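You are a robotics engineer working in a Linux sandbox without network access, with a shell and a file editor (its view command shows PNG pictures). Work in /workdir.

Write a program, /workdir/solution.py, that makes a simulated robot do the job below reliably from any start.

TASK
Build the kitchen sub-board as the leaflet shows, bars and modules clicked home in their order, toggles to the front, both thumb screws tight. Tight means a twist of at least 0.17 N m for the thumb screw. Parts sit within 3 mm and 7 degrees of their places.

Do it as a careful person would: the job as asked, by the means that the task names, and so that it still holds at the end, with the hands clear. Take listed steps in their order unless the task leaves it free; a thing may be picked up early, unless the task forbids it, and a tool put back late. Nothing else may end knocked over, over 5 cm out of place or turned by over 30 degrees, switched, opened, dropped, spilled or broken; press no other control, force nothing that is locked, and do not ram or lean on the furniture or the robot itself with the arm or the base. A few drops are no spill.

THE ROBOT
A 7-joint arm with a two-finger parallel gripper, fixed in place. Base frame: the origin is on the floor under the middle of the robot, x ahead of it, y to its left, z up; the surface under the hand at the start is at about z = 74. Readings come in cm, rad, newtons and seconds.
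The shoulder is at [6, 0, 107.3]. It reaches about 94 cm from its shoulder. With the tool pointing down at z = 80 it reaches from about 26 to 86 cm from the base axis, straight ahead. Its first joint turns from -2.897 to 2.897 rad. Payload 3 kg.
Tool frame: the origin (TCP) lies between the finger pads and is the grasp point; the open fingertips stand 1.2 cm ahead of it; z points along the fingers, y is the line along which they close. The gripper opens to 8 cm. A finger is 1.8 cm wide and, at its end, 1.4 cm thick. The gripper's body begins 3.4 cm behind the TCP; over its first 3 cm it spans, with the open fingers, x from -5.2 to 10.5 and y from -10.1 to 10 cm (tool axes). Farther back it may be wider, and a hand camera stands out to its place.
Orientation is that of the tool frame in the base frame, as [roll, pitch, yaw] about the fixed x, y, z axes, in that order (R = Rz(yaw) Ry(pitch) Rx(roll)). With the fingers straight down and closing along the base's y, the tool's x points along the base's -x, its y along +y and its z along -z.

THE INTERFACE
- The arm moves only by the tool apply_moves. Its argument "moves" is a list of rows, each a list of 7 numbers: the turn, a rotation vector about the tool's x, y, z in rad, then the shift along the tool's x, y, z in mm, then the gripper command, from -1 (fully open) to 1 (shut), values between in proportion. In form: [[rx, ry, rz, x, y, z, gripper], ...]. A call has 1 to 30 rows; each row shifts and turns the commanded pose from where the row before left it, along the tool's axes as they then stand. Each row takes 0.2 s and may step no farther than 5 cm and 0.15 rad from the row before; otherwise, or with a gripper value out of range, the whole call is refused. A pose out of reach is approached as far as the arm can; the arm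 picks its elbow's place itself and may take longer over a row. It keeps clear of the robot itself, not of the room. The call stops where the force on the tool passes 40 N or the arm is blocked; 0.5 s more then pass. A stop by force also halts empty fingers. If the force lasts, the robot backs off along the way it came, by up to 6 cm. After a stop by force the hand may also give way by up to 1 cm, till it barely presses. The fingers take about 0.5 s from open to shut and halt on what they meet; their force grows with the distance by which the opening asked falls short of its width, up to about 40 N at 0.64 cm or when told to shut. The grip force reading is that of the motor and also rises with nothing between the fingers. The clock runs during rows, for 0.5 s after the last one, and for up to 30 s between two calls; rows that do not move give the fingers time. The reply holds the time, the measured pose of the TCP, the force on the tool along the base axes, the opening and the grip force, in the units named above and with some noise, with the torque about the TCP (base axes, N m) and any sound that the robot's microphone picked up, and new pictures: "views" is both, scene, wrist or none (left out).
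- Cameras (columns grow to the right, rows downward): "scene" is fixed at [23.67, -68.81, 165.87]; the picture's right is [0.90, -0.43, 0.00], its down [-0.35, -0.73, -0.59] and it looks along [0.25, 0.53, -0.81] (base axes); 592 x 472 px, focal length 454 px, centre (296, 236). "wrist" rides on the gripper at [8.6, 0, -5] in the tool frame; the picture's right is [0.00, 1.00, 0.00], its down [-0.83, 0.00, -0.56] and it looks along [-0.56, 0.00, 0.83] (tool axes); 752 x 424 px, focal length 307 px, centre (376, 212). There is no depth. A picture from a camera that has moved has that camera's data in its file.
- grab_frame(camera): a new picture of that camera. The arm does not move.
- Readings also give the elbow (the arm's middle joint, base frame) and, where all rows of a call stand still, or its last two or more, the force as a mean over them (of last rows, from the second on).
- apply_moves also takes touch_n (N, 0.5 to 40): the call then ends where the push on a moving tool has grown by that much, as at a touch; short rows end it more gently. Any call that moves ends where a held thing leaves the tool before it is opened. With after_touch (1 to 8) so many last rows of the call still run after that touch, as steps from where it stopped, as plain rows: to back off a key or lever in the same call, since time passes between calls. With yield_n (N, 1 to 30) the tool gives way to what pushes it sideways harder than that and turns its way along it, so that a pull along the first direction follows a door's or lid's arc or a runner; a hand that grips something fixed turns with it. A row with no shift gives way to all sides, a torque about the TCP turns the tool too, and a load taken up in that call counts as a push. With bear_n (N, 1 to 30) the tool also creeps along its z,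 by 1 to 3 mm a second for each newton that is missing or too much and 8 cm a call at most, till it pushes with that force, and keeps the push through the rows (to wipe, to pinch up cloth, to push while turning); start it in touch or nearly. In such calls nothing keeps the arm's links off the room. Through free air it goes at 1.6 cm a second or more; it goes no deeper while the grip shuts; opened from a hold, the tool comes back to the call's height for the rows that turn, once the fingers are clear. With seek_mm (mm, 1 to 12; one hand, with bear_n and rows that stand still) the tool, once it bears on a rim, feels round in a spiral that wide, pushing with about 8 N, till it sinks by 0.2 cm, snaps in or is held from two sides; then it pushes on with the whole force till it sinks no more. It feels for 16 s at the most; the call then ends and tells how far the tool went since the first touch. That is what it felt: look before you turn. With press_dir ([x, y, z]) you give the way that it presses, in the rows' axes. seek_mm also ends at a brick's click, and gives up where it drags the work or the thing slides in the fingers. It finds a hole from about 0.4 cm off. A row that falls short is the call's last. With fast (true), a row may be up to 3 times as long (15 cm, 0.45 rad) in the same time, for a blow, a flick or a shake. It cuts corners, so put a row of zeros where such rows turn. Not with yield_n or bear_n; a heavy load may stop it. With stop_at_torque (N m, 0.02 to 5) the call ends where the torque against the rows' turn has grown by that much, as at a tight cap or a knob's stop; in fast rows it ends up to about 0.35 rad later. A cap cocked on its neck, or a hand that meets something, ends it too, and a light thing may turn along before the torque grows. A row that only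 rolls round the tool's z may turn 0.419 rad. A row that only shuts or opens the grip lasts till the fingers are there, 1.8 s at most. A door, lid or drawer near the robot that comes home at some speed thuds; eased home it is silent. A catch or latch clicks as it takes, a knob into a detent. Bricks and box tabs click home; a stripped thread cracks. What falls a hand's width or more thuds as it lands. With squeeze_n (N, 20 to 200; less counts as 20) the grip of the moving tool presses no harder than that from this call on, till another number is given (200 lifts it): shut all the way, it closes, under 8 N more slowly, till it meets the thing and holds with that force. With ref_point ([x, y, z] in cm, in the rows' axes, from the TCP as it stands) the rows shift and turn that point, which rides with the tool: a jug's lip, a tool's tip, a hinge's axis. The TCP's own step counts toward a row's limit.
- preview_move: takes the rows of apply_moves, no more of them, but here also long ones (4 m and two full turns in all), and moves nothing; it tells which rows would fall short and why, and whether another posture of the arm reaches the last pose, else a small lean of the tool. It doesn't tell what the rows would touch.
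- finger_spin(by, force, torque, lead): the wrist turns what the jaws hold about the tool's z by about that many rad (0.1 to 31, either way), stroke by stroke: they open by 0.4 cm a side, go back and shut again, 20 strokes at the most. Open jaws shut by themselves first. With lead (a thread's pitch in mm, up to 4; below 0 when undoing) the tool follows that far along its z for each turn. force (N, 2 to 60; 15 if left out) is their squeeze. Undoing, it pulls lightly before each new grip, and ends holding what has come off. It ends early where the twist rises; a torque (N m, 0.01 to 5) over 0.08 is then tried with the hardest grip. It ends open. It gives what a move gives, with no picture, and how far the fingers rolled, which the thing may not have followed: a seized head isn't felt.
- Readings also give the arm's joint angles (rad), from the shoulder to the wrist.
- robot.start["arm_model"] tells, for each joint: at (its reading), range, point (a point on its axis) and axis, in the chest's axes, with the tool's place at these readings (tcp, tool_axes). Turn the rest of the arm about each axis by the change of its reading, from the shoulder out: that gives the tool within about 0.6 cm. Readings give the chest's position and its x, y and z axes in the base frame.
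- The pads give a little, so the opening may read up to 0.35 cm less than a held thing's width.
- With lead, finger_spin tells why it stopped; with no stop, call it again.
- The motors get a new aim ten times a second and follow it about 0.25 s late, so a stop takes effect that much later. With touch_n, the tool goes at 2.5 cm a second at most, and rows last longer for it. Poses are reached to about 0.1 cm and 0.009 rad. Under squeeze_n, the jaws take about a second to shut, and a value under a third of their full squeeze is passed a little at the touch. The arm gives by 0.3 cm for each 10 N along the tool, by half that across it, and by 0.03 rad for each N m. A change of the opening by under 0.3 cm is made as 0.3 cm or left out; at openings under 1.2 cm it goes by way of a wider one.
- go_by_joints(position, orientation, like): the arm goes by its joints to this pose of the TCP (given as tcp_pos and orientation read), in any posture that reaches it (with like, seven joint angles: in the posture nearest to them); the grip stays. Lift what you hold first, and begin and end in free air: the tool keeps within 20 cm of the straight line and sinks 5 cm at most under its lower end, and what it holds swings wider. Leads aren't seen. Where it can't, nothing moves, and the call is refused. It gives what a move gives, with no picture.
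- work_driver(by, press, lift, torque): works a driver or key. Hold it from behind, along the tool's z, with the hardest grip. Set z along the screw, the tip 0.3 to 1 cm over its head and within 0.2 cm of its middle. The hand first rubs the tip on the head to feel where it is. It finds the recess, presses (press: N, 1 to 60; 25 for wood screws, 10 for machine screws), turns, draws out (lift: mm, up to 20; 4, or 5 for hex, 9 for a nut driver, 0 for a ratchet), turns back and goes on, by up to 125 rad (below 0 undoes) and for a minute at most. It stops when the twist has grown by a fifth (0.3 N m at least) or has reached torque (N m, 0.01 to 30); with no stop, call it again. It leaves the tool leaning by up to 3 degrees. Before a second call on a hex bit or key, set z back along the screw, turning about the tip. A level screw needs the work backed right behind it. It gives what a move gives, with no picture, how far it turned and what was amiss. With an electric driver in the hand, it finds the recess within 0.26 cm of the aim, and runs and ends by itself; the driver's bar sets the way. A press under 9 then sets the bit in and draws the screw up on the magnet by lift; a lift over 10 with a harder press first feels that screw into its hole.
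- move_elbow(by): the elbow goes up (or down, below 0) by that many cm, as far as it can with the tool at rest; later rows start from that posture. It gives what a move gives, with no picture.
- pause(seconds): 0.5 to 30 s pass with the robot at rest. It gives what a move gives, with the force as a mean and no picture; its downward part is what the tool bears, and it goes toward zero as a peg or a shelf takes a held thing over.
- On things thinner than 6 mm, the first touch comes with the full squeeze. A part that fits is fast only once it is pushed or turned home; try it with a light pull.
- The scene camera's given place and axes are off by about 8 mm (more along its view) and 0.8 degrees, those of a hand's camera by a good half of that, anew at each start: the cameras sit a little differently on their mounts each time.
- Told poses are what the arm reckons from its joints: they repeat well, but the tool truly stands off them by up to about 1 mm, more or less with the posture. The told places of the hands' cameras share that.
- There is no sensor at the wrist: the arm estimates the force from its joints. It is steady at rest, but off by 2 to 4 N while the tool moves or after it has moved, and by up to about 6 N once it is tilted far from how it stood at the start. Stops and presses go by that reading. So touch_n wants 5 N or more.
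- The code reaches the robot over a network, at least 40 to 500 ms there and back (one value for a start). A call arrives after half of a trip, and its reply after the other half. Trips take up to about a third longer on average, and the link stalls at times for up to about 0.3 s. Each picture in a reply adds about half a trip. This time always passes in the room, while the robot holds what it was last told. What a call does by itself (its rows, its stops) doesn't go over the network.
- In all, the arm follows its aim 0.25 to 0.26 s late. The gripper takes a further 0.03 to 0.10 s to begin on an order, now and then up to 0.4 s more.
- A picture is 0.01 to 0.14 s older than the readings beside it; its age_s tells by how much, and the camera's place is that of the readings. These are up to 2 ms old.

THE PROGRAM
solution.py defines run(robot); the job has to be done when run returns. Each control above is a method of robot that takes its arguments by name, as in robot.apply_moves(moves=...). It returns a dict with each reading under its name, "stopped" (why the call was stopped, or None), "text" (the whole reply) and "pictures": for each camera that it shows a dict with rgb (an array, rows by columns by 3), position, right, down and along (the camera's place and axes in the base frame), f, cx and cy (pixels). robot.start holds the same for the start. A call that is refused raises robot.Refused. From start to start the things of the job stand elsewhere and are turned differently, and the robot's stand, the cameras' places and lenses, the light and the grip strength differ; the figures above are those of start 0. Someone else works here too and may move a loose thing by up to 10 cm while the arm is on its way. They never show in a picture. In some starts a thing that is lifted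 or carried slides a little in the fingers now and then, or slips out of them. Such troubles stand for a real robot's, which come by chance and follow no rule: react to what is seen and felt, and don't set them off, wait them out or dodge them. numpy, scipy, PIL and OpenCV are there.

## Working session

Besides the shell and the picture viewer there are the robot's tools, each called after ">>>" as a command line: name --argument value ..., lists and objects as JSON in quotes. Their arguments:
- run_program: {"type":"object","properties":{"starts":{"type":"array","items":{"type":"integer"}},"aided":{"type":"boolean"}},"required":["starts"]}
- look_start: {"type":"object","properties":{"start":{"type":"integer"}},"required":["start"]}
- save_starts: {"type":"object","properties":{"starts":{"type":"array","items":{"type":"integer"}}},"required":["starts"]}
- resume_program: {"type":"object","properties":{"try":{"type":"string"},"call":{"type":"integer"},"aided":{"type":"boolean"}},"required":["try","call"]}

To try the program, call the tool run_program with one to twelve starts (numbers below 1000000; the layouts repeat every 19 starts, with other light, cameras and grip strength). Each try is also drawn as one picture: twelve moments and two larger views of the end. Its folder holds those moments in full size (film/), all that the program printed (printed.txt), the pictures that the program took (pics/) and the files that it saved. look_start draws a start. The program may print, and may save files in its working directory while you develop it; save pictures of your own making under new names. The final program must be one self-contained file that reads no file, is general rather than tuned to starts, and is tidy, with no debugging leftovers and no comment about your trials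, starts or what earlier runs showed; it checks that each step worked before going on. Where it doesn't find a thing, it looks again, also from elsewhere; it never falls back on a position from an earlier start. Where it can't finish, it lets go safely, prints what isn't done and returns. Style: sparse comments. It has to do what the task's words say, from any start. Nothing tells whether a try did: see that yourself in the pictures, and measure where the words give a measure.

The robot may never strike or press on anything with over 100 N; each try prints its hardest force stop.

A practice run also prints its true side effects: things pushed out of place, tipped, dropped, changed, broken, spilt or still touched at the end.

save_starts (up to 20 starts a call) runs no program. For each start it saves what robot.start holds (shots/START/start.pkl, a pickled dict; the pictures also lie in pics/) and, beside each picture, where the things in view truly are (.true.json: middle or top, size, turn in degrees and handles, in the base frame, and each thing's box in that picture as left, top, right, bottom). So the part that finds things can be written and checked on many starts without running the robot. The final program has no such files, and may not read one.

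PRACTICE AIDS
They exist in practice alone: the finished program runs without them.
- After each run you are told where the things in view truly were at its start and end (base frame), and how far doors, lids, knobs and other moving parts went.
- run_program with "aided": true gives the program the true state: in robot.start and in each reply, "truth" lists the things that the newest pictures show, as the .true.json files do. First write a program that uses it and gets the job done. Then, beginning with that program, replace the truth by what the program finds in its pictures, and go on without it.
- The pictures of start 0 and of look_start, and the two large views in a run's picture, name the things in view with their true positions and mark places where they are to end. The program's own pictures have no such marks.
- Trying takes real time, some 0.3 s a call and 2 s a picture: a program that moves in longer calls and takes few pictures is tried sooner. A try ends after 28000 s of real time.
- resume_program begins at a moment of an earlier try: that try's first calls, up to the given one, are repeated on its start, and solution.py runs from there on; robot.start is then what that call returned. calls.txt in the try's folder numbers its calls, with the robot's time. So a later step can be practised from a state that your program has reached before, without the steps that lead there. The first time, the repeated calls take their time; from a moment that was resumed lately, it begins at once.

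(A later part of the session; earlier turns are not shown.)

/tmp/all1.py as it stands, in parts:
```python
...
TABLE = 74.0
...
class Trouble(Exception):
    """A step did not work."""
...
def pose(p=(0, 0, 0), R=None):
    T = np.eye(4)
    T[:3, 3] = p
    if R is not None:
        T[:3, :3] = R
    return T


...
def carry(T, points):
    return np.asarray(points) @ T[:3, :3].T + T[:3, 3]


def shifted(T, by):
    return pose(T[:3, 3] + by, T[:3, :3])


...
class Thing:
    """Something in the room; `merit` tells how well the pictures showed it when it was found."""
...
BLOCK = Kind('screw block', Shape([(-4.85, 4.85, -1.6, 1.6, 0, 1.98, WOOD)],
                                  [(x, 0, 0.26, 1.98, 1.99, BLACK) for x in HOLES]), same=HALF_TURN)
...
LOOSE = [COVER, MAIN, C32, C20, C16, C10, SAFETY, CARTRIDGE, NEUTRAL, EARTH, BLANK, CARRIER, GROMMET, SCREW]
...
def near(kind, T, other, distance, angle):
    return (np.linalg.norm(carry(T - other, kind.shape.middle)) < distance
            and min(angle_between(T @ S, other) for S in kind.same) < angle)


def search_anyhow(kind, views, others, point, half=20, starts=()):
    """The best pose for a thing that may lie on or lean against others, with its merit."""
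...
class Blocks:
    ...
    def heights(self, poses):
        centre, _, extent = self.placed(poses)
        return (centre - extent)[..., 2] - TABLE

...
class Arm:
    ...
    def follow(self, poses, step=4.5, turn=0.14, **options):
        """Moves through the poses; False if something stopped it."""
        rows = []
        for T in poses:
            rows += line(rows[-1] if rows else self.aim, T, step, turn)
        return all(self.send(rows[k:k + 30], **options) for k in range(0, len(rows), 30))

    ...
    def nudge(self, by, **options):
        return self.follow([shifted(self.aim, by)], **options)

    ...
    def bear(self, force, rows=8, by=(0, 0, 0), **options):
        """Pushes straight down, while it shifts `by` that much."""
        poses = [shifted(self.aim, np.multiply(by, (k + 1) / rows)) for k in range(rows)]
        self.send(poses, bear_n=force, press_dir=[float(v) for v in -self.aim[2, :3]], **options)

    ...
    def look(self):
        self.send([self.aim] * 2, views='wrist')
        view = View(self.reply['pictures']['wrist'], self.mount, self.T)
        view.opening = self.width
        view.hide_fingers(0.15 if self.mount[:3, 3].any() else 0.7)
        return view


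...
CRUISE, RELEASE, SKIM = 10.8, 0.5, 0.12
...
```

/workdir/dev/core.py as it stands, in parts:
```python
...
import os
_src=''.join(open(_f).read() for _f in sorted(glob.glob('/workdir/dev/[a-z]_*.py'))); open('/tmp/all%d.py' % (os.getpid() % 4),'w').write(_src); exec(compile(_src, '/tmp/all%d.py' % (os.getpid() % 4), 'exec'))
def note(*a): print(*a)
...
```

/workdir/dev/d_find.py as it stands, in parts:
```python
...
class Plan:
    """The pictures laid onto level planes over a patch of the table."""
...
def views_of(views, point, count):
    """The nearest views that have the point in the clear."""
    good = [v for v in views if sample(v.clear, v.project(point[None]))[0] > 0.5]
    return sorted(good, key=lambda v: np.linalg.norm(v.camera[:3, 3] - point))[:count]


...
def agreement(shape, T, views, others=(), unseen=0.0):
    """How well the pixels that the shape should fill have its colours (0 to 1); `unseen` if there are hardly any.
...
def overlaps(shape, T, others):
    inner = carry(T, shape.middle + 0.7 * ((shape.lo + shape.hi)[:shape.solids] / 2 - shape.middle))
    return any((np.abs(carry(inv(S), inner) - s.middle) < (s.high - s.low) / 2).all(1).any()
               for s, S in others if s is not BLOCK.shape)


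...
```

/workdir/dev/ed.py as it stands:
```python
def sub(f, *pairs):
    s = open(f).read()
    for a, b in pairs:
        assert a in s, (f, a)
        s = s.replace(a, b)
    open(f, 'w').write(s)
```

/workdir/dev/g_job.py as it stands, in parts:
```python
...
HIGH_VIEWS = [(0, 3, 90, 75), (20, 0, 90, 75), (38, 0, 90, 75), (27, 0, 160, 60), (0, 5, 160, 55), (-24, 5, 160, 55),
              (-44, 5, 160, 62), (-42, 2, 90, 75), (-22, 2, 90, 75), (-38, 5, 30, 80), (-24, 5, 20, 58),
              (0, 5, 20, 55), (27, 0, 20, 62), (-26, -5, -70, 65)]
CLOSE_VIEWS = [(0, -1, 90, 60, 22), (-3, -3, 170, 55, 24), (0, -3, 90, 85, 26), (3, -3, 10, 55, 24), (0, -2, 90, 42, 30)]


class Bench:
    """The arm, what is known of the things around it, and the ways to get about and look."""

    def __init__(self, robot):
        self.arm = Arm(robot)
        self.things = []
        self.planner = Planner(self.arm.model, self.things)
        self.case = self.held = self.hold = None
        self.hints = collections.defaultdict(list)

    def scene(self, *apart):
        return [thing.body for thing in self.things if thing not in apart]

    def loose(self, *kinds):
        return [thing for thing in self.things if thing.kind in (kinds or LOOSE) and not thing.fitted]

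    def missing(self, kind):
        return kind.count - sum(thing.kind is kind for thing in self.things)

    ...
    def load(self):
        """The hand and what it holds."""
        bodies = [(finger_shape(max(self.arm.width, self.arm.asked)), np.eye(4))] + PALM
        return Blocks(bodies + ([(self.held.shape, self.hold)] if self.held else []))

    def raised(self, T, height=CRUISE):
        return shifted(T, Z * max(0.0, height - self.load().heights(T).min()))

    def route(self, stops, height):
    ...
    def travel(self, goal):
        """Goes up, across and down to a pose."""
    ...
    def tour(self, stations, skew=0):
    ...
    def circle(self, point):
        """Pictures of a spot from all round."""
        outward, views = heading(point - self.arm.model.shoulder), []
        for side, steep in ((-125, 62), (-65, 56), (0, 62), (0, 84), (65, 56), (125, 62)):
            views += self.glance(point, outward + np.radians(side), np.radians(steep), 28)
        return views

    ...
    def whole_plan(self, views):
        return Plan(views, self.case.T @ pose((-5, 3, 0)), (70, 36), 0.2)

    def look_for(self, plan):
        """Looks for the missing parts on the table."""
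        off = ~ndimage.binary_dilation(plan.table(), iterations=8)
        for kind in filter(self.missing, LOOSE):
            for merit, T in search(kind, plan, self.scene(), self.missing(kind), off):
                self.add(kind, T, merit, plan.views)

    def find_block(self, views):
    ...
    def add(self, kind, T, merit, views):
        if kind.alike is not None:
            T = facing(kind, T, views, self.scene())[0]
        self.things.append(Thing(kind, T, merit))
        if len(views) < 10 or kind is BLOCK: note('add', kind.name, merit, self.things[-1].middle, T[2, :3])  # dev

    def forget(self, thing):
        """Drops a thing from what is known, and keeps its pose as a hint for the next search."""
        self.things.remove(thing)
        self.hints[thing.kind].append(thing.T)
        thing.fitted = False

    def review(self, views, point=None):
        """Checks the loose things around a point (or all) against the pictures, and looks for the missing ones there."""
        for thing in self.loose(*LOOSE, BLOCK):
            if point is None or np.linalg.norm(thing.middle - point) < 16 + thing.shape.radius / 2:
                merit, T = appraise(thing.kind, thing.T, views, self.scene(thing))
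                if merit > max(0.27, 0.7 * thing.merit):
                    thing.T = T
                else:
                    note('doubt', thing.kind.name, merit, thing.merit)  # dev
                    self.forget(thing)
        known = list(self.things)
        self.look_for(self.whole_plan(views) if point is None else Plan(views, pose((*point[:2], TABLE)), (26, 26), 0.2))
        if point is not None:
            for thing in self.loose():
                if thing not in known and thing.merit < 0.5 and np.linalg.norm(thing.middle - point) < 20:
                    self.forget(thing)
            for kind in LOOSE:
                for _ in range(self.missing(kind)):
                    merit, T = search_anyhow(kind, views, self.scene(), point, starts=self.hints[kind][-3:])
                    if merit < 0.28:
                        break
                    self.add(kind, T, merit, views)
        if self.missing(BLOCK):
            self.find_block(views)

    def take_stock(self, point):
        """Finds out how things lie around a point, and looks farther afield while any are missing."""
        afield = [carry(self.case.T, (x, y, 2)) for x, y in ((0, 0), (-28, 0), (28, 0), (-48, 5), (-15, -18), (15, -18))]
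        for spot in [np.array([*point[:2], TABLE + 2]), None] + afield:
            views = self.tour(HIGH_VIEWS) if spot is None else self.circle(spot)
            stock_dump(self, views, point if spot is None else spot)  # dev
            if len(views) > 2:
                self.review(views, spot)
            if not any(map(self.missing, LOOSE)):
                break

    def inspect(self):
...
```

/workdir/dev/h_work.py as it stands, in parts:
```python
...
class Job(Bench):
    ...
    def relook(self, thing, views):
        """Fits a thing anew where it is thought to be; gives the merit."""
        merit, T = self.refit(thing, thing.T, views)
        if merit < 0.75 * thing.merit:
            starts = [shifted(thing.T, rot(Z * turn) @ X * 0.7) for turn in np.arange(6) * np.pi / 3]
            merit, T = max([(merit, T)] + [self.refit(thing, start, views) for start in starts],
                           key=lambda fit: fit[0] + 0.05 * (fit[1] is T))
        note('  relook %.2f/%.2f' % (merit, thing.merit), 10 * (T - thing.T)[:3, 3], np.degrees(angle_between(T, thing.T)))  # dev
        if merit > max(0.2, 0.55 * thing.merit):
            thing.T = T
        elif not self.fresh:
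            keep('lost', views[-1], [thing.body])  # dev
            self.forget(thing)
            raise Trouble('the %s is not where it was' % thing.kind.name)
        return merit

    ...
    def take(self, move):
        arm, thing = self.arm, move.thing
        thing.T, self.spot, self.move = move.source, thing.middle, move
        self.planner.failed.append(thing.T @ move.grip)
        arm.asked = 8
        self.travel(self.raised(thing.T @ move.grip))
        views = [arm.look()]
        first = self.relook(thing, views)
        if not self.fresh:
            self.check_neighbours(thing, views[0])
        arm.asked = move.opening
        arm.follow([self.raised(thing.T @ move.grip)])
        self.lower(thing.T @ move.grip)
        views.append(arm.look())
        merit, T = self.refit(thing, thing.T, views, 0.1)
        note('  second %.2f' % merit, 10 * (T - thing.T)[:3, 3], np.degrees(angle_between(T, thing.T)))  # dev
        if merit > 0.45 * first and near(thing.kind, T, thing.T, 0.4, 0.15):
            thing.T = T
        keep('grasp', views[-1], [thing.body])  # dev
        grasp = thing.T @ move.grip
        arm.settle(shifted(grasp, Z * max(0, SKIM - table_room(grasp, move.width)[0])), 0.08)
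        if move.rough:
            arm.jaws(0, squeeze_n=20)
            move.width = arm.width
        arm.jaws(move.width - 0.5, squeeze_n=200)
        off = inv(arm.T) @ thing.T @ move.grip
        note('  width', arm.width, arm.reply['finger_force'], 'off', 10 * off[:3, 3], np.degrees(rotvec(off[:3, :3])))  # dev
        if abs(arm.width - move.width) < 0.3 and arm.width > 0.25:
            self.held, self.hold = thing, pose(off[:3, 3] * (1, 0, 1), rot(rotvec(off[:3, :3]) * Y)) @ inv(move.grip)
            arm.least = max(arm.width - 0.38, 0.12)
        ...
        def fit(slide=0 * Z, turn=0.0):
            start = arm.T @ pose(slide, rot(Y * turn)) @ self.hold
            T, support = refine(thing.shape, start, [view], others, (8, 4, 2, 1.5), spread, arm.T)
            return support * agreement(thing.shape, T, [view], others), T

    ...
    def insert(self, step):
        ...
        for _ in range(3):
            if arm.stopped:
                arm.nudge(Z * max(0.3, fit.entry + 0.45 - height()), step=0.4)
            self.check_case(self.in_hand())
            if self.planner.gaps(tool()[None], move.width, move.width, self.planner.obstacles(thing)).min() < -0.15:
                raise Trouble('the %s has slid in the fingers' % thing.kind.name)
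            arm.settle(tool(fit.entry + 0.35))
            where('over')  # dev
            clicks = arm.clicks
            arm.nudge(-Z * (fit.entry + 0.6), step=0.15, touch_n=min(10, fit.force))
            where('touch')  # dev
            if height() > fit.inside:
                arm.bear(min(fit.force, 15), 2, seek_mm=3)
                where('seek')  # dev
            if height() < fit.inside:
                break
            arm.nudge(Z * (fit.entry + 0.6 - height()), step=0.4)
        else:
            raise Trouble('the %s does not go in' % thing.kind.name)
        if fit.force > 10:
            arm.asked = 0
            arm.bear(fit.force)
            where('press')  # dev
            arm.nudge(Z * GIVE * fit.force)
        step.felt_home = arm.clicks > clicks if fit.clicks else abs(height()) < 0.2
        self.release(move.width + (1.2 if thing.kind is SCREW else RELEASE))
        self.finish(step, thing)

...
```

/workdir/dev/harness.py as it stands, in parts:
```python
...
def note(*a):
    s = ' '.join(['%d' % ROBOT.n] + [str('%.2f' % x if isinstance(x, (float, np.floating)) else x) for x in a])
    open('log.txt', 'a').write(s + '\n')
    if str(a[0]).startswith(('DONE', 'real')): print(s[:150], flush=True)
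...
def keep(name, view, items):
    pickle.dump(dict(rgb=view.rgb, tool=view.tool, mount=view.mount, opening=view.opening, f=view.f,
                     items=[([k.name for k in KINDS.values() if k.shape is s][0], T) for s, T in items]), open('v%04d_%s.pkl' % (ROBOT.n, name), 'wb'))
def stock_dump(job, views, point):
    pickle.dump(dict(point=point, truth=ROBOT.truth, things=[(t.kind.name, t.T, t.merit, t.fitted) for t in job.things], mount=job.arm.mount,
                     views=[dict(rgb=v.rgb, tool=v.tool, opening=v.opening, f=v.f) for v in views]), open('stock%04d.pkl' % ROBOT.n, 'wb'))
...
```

```bash
cd /workdir/dev; cat > /tmp/e2.py <<'E'
import sys; sys.path.insert(0, '/workdir/dev')
from ed import sub
sub('g_job.py',
("""CLOSE_VIEWS = [""", """AFIELD = [(0, 0), (-28, 0), (28, 0), (-48, 5), (-15, -18), (15, -18), (-15, 22), (15, 22), (-40, 22), (45, 10)]
CLOSE_VIEWS = ["""),
("        self.hints = collections.defaultdict(list)\n", "        self.cruise = CRUISE\n        self.hints = collections.defaultdict(list)\n"),
("""    def raised(self, T, height=CRUISE):
        return shifted(T, Z * max(0.0, height - self.load().heights(T).min()))
""", """    def raised(self, T, height=0.0):
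        return shifted(T, Z * max(0.0, max(height, self.cruise) - self.load().heights(T).min()))
"""),
("""        \"\"\"Checks the loose things around a point (or all) against the pictures, and looks for the missing ones there.\"\"\"
        for thing in self.loose(*LOOSE, BLOCK):
            if point is None or np.linalg.norm(thing.middle - point) < 16 + thing.shape.radius / 2:
""", """        \"\"\"Checks the loose things around a point (or all) against the pictures, and looks for the missing ones there.
        Gives the finds that are too doubtful to be taken for true.\"\"\"
        for thing in self.loose(*LOOSE, BLOCK):
            close = point is None or np.linalg.norm(thing.middle - point) < 16 + thing.shape.radius / 2
            if close and len(views_of(views, thing.middle, 3)) == 3:
"""),
("""        known = list(self.things)
        self.look_for(self.whole_plan(views) if point is None else Plan(views, pose((*point[:2], TABLE)), (26, 26), 0.2))
        if point is not None:
            for thing in self.loose():
                if thing not in known and thing.merit < 0.5 and np.linalg.norm(thing.middle - point) < 20:
                    self.forget(thing)
            for kind in LOOSE:
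                for _ in range(self.missing(kind)):
                    merit, T = search_anyhow(kind, views, self.scene(), point, starts=self.hints[kind][-3:])
                    if merit < 0.28:
                        break
                    self.add(kind, T, merit, views)
        if self.missing(BLOCK):
            self.find_block(views)
""", """        known = list(self.things)
        self.look_for(self.whole_plan(views) if point is None else Plan(views, pose((*point[:2], TABLE)), (26, 26), 0.2))
        doubtful = [thing for thing in self.loose() if thing not in known and thing.merit < 0.55]
        self.things[:] = [thing for thing in self.things if thing not in doubtful]
        for kind in LOOSE if point is not None else ():
            for _ in range(self.missing(kind)):
                starts = self.hints[kind][-3:] + [thing.T for thing in doubtful if thing.kind is kind]
                merit, T = search_anyhow(kind, views, self.scene(), point, starts=starts)
                if merit > SURE:
                    self.add(kind, T, merit, views)
                elif merit > 0.28:
                    doubtful.append(Thing(kind, T, merit))
        if self.missing(BLOCK):
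            self.find_block(views)
        return doubtful
"""),
("""        afield = [carry(self.case.T, (x, y, 2)) for x, y in ((0, 0), (-28, 0), (28, 0), (-48, 5), (-15, -18), (15, -18))]
        for spot in [np.array([*point[:2], TABLE + 2]), None] + afield:
            views = self.tour(HIGH_VIEWS) if spot is None else self.circle(spot)
            stock_dump(self, views, point if spot is None else spot)  # dev
            if len(views) > 2:
                self.review(views, spot)
            if not any(map(self.missing, LOOSE)):
                break
""", """        def remoteness(spot):
            return np.linalg.norm(spot - point)

        spots = [np.array([*point[:2], TABLE + 2]), None]
        spots += sorted((carry(self.case.T, (x, y, 2)) for x, y in AFIELD), key=remoteness)
        # What is unaccounted for may stand on top of other things.
        self.cruise, doubtful, followed = CRUISE + 7.5, [], []
        while spots:
            spot = spots.pop(0)
            views = self.tour(HIGH_VIEWS) if spot is None else self.circle(spot)
            stock_dump(self, views, point if spot is None else spot)  # dev
            doubtful += self.review(views, spot) if len(views) > 2 else []
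            if not any(map(self.missing, LOOSE)):
                break
            followed += [spot] * (spot is not None)
            leads = [thing for thing in doubtful if self.missing(thing.kind) and thing.merit > 0.36
                     and all(np.linalg.norm(thing.middle - other) > 9 for other in followed)]
            spots[:0] = [max(leads, key=lambda thing: thing.merit).middle] if leads else []
        for thing in sorted(doubtful, key=lambda thing: -thing.merit):
            tried = sum(near(thing.kind, thing.T, T, 1.5, 0.5) for T in self.hints[thing.kind])
            if self.missing(thing.kind) and tried < 2 and not overlaps(*thing.body, [t.body for t in self.loose()]):
                note('add doubtful', thing.kind.name, thing.merit, thing.middle)  # dev
                self.things.append(thing)
        self.cruise = CRUISE
"""),
("\n\n\nclass Bench:", "\nSURE = 0.42\n\n\nclass Bench:"))
sub('h_work.py',
("        elif not self.fresh:\n            keep('lost'", "        elif not self.fresh or (merit < 0.12 and agreement(*thing.body, views, self.scene(thing), unseen=2) < 2):\n            keep('lost'"),
("""        self.travel(self.raised(thing.T @ move.grip))
        views = [arm.look()]""", """        self.travel(self.raised(shifted(thing.T @ move.grip, 3 * Z)))
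        views = [arm.look()]"""),
("""        arm.follow([self.raised(thing.T @ move.grip)])
""", """        arm.follow([self.raised(shifted(thing.T @ move.grip, 3 * Z))])
"""),
("""        if merit > 0.45 * first and near(thing.kind, T, thing.T, 0.4, 0.15):
            thing.T = T
""", """        if merit > 0.45 * first and near(thing.kind, T, thing.T, 0.4, 0.15):
            thing.T = T
        elif first > 0.35 and merit < 0.3 * first:
            self.forget(thing)
            raise Trouble('the %s is not between the fingers' % thing.kind.name)
"""),
("""            clicks = arm.clicks
            arm.nudge(-Z * (fit.entry + 0.6)""", """            clicks, arm.asked = arm.clicks, 0 if fit.force > 10 else arm.asked
            arm.nudge(-Z * (fit.entry + 0.6)"""),
("""            arm.asked = 0
            arm.bear(fit.force)""", """            arm.bear(fit.force)"""))
E
python /tmp/e2.py; sleep 240; cat /tmp/a.txt /tmp/b.txt
```

```text
0 70 | 64 | 71 | 72 67 | 74 71 | 71 | 69 | 78 | 75 | 67 | 85 31! | 77 | 67 64 56 52 | 72 70 65s
1 74 | 67 | 75 | 77 75 | 80 69 | 74 | 69 | 72 | 50 | 67 | 85 30! | 78 | 73 68 65 65 35! | 73 70 50s
2 63 | 73 | 70 | 70 58 | 69 65 | 63 | 66 | 69 | 42 | 56 | 79 32! | 76 | 61 58 53 50 | 69 68 66s
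3 68 | 54 | 57 | 56 56 | 59 57 | 59 41! | 65 | 54 | 40 | 54 | 70 30! | 64 | 48 46 45 43 | 55 54 66s
4 65 | 64 | 70 | 71 64 | 72 70 | 67 | 67 | 70 | 67 | 60 | 75 40! | 71 | 64 60 57 56 | 69 68 54s
5 71 | 63 | 60 | 70 62 | 69 64 | 65 | 56 | 71 | 44 | 53 | 71 31! | 74 | 62 59 50 47 | 63 60 57s
6 71 | 70 | 67 | 71 57 | 69 64 | 67 | 64 | 75 | 44 | 58 | 76 34! | 77 | 62 59 54 48 | 68 65 50s
7 67 | 63 | 64 | 73 71 | 77 72 | 73 | 66 | 58 | 68 | 61 | 73 28! | 79 | 73 69 67 59 | 72 66 60s
8 66 | 63 | 67 | 70 55 | 68 66 | 59 | 64 | 61 | 60 | 56 | 71 30! | 70 | 68 62 62 51 | 68 57 54s
9 72 | 66 | 72 | 74 62 | 70 68 | 74 | 65 | 72 | 47 | 80 | 80 32! | 73 | 63 56 56 55 52! | 73 67 59s
10 66 | 69 | 66 | 64 63 | 69 64 | 65 | 63 | 73 | 47 | 56 | 73 28! | 76 | 57 56 49 34 | 64 61 57s
11 75 | 69 | 72 | 71 67 | 75 74 | 76 | 65 | 77 | 53 | 57 | 83 32! | 79 | 69 68 63 61 | 74 74 73s
12 68 | 63 | 61 | 66 58 | 63 61 | 65 | 57 | 73 29! | 69 | 54 | 76 32! | 73 | 61 48 44 43 | 54 56 64s
13 78 | 69 | 76 | 69 68 | 76 73 | 69 | 65 | 73 31! | 48 | 69 | 80 40! | 76 | 69 67 66 60 | 73 72 64s
14 70 | 47 | 69 | 76 70 | 72 67 | 72 | 67 | 79 34! | 52 | 64 | 83 36! | 86 | 65 63 62 62 | 74 70 54s
15 69 | 76 | 69 | 75 72 | 73 69 | 73 | 67 | 73 | 49 | 64 | 83 33! | 82 | 72 71 68 61 28! | 72 68 55s
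16 72 | 71 | 72 | 69 60 | 72 69 | 72 | 79 | 67 | 48 | 64 | 77 32! | 76 | 67 61 58 55 | 70 68 45s
17 75 | 71 | 65 | 67 64 | 72 64 | 70 | 66 | 62 | 64 | 61 | 69 30! | 76 | 70 62 60 59 31! | 66 66 60s
18 62 | 62 | 62 | 63 52 | 61 60 | 59 | 59 | 67 | 43 | 52 | 63 47! | 69 | 55 52 47 39 | 66 51 48s
```

```bash
cd /workdir; ls dev; wc -l dev/[a-z]_*.py; cat dev/mk.sh; cat /tmp/bash_jobs.1000/c8eb67cf2e1d/stdout | tail -30
```

```text
a_geom.py
b_parts.py
ba0.py
c_view.py
cal
case.pkl
core.py
d_find.py
d_free.py
ds.py
e_arm.py
ed.py
f1.py
f2.py
f3.py
f4.py
f_plan.py
g_job.py
h3.npy
h3b.npy
h_work.py
harness.py
i_main.py
lg.sh
m1.py
m2.py
meas.py
mem.sh
mk.sh
o1.py
p1.py
p2.py
p3.py
p4.py
plib.py
st.py
sta.py
sv.py
sv2.py
t1.py
t10.py
t11.py
t12.py
t13.py
t14.py
t15.py
t2.py
t3.py
t4.py
t5.py
t6.py
t7.py
t8.py
t9.py
vw.py
x1.py
x2.py
x3.py
x4.py
x5.py
   182 dev/a_geom.py
   178 dev/b_parts.py
   158 dev/c_view.py
   311 dev/d_find.py
   164 dev/d_free.py
   259 dev/e_arm.py
   347 dev/f_plan.py
   268 dev/g_job.py
   425 dev/h_work.py
    12 dev/i_main.py
  2304 total
#!/bin/bash
cd /workdir/dev; cat [a-z]_*.py harness.py $1 > ../solution.py; python -m py_compile ../solution.py
cover main 32 20 16 10 safety cart neutral earth blank carrier grommet screw
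0 70 | 64 | 71 | 72 67 | 74 71 | 71 | 69 | 78 | 75 | 67 | 85 31! | 77 | 67 64 56 52 | 72 70 65s
1 74 | 67 | 75 | 77 75 | 80 69 | 74 | 69 | 72 | 50 | 67 | 85 30! | 78 | 73 68 65 65 35! | 73 70 50s
2 63 | 73 | 70 | 70 58 | 69 65 | 63 | 66 | 69 | 42 | 56 | 79 32! | 76 | 61 58 53 50 | 69 68 66s
3 68 | 54 | 57 | 56 56 | 59 57 | 59 41! | 65 | 54 | 40 | 54 | 70 30! | 64 | 48 46 45 43 | 55 54 66s
4 65 | 64 | 70 | 71 64 | 72 70 | 67 | 67 | 70 | 67 | 60 | 75 40! | 71 | 64 60 57 56 | 69 68 54s
5 71 | 63 | 60 | 70 62 | 69 64 | 65 | 56 | 71 | 44 | 53 | 71 31! | 74 | 62 59 50 47 | 63 60 57s
6 71 | 70 | 67 | 71 57 | 69 64 | 67 | 64 | 75 | 44 | 58 | 76 34! | 77 | 62 59 54 48 | 68 65 50s
7 67 | 63 | 64 | 73 71 | 77 72 | 73 | 66 | 58 | 68 | 61 | 73 28! | 79 | 73 69 67 59 | 72 66 60s
8 66 | 63 | 67 | 70 55 | 68 66 | 59 | 64 | 61 | 60 | 56 | 71 30! | 70 | 68 62 62 51 | 68 57 54s
9 72 | 66 | 72 | 74 62 | 70 68 | 74 | 65 | 72 | 47 | 80 | 80 32! | 73 | 63 56 56 55 52! | 73 67 59s
10 66 | 69 | 66 | 64 63 | 69 64 | 65 | 63 | 73 | 47 | 56 | 73 28! | 76 | 57 56 49 34 | 64 61 57s
11 75 | 69 | 72 | 71 67 | 75 74 | 76 | 65 | 77 | 53 | 57 | 83 32! | 79 | 69 68 63 61 | 74 74 73s
12 68 | 63 | 61 | 66 58 | 63 61 | 65 | 57 | 73 29! | 69 | 54 | 76 32! | 73 | 61 48 44 43 | 54 56 64s
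13 78 | 69 | 76 | 69 68 | 76 73 | 69 | 65 | 73 31! | 48 | 69 | 80 40! | 76 | 69 67 66 60 | 73 72 64s
14 70 | 47 | 69 | 76 70 | 72 67 | 72 | 67 | 79 34! | 52 | 64 | 83 36! | 86 | 65 63 62 62 | 74 70 54s
15 69 | 76 | 69 | 75 72 | 73 69 | 73 | 67 | 73 | 49 | 64 | 83 33! | 82 | 72 71 68 61 28! | 72 68 55s
16 72 | 71 | 72 | 69 60 | 72 69 | 72 | 79 | 67 | 48 | 64 | 77 32! | 76 | 67 61 58 55 | 70 68 45s
17 75 | 71 | 65 | 67 64 | 72 64 | 70 | 66 | 62 | 64 | 61 | 69 30! | 76 | 70 62 60 59 31! | 66 66 60s
18 62 | 62 | 62 | 63 52 | 61 60 | 59 | 59 | 67 | 43 | 52 | 63 47! | 69 | 55 52 47 39 | 66 51 48s
```

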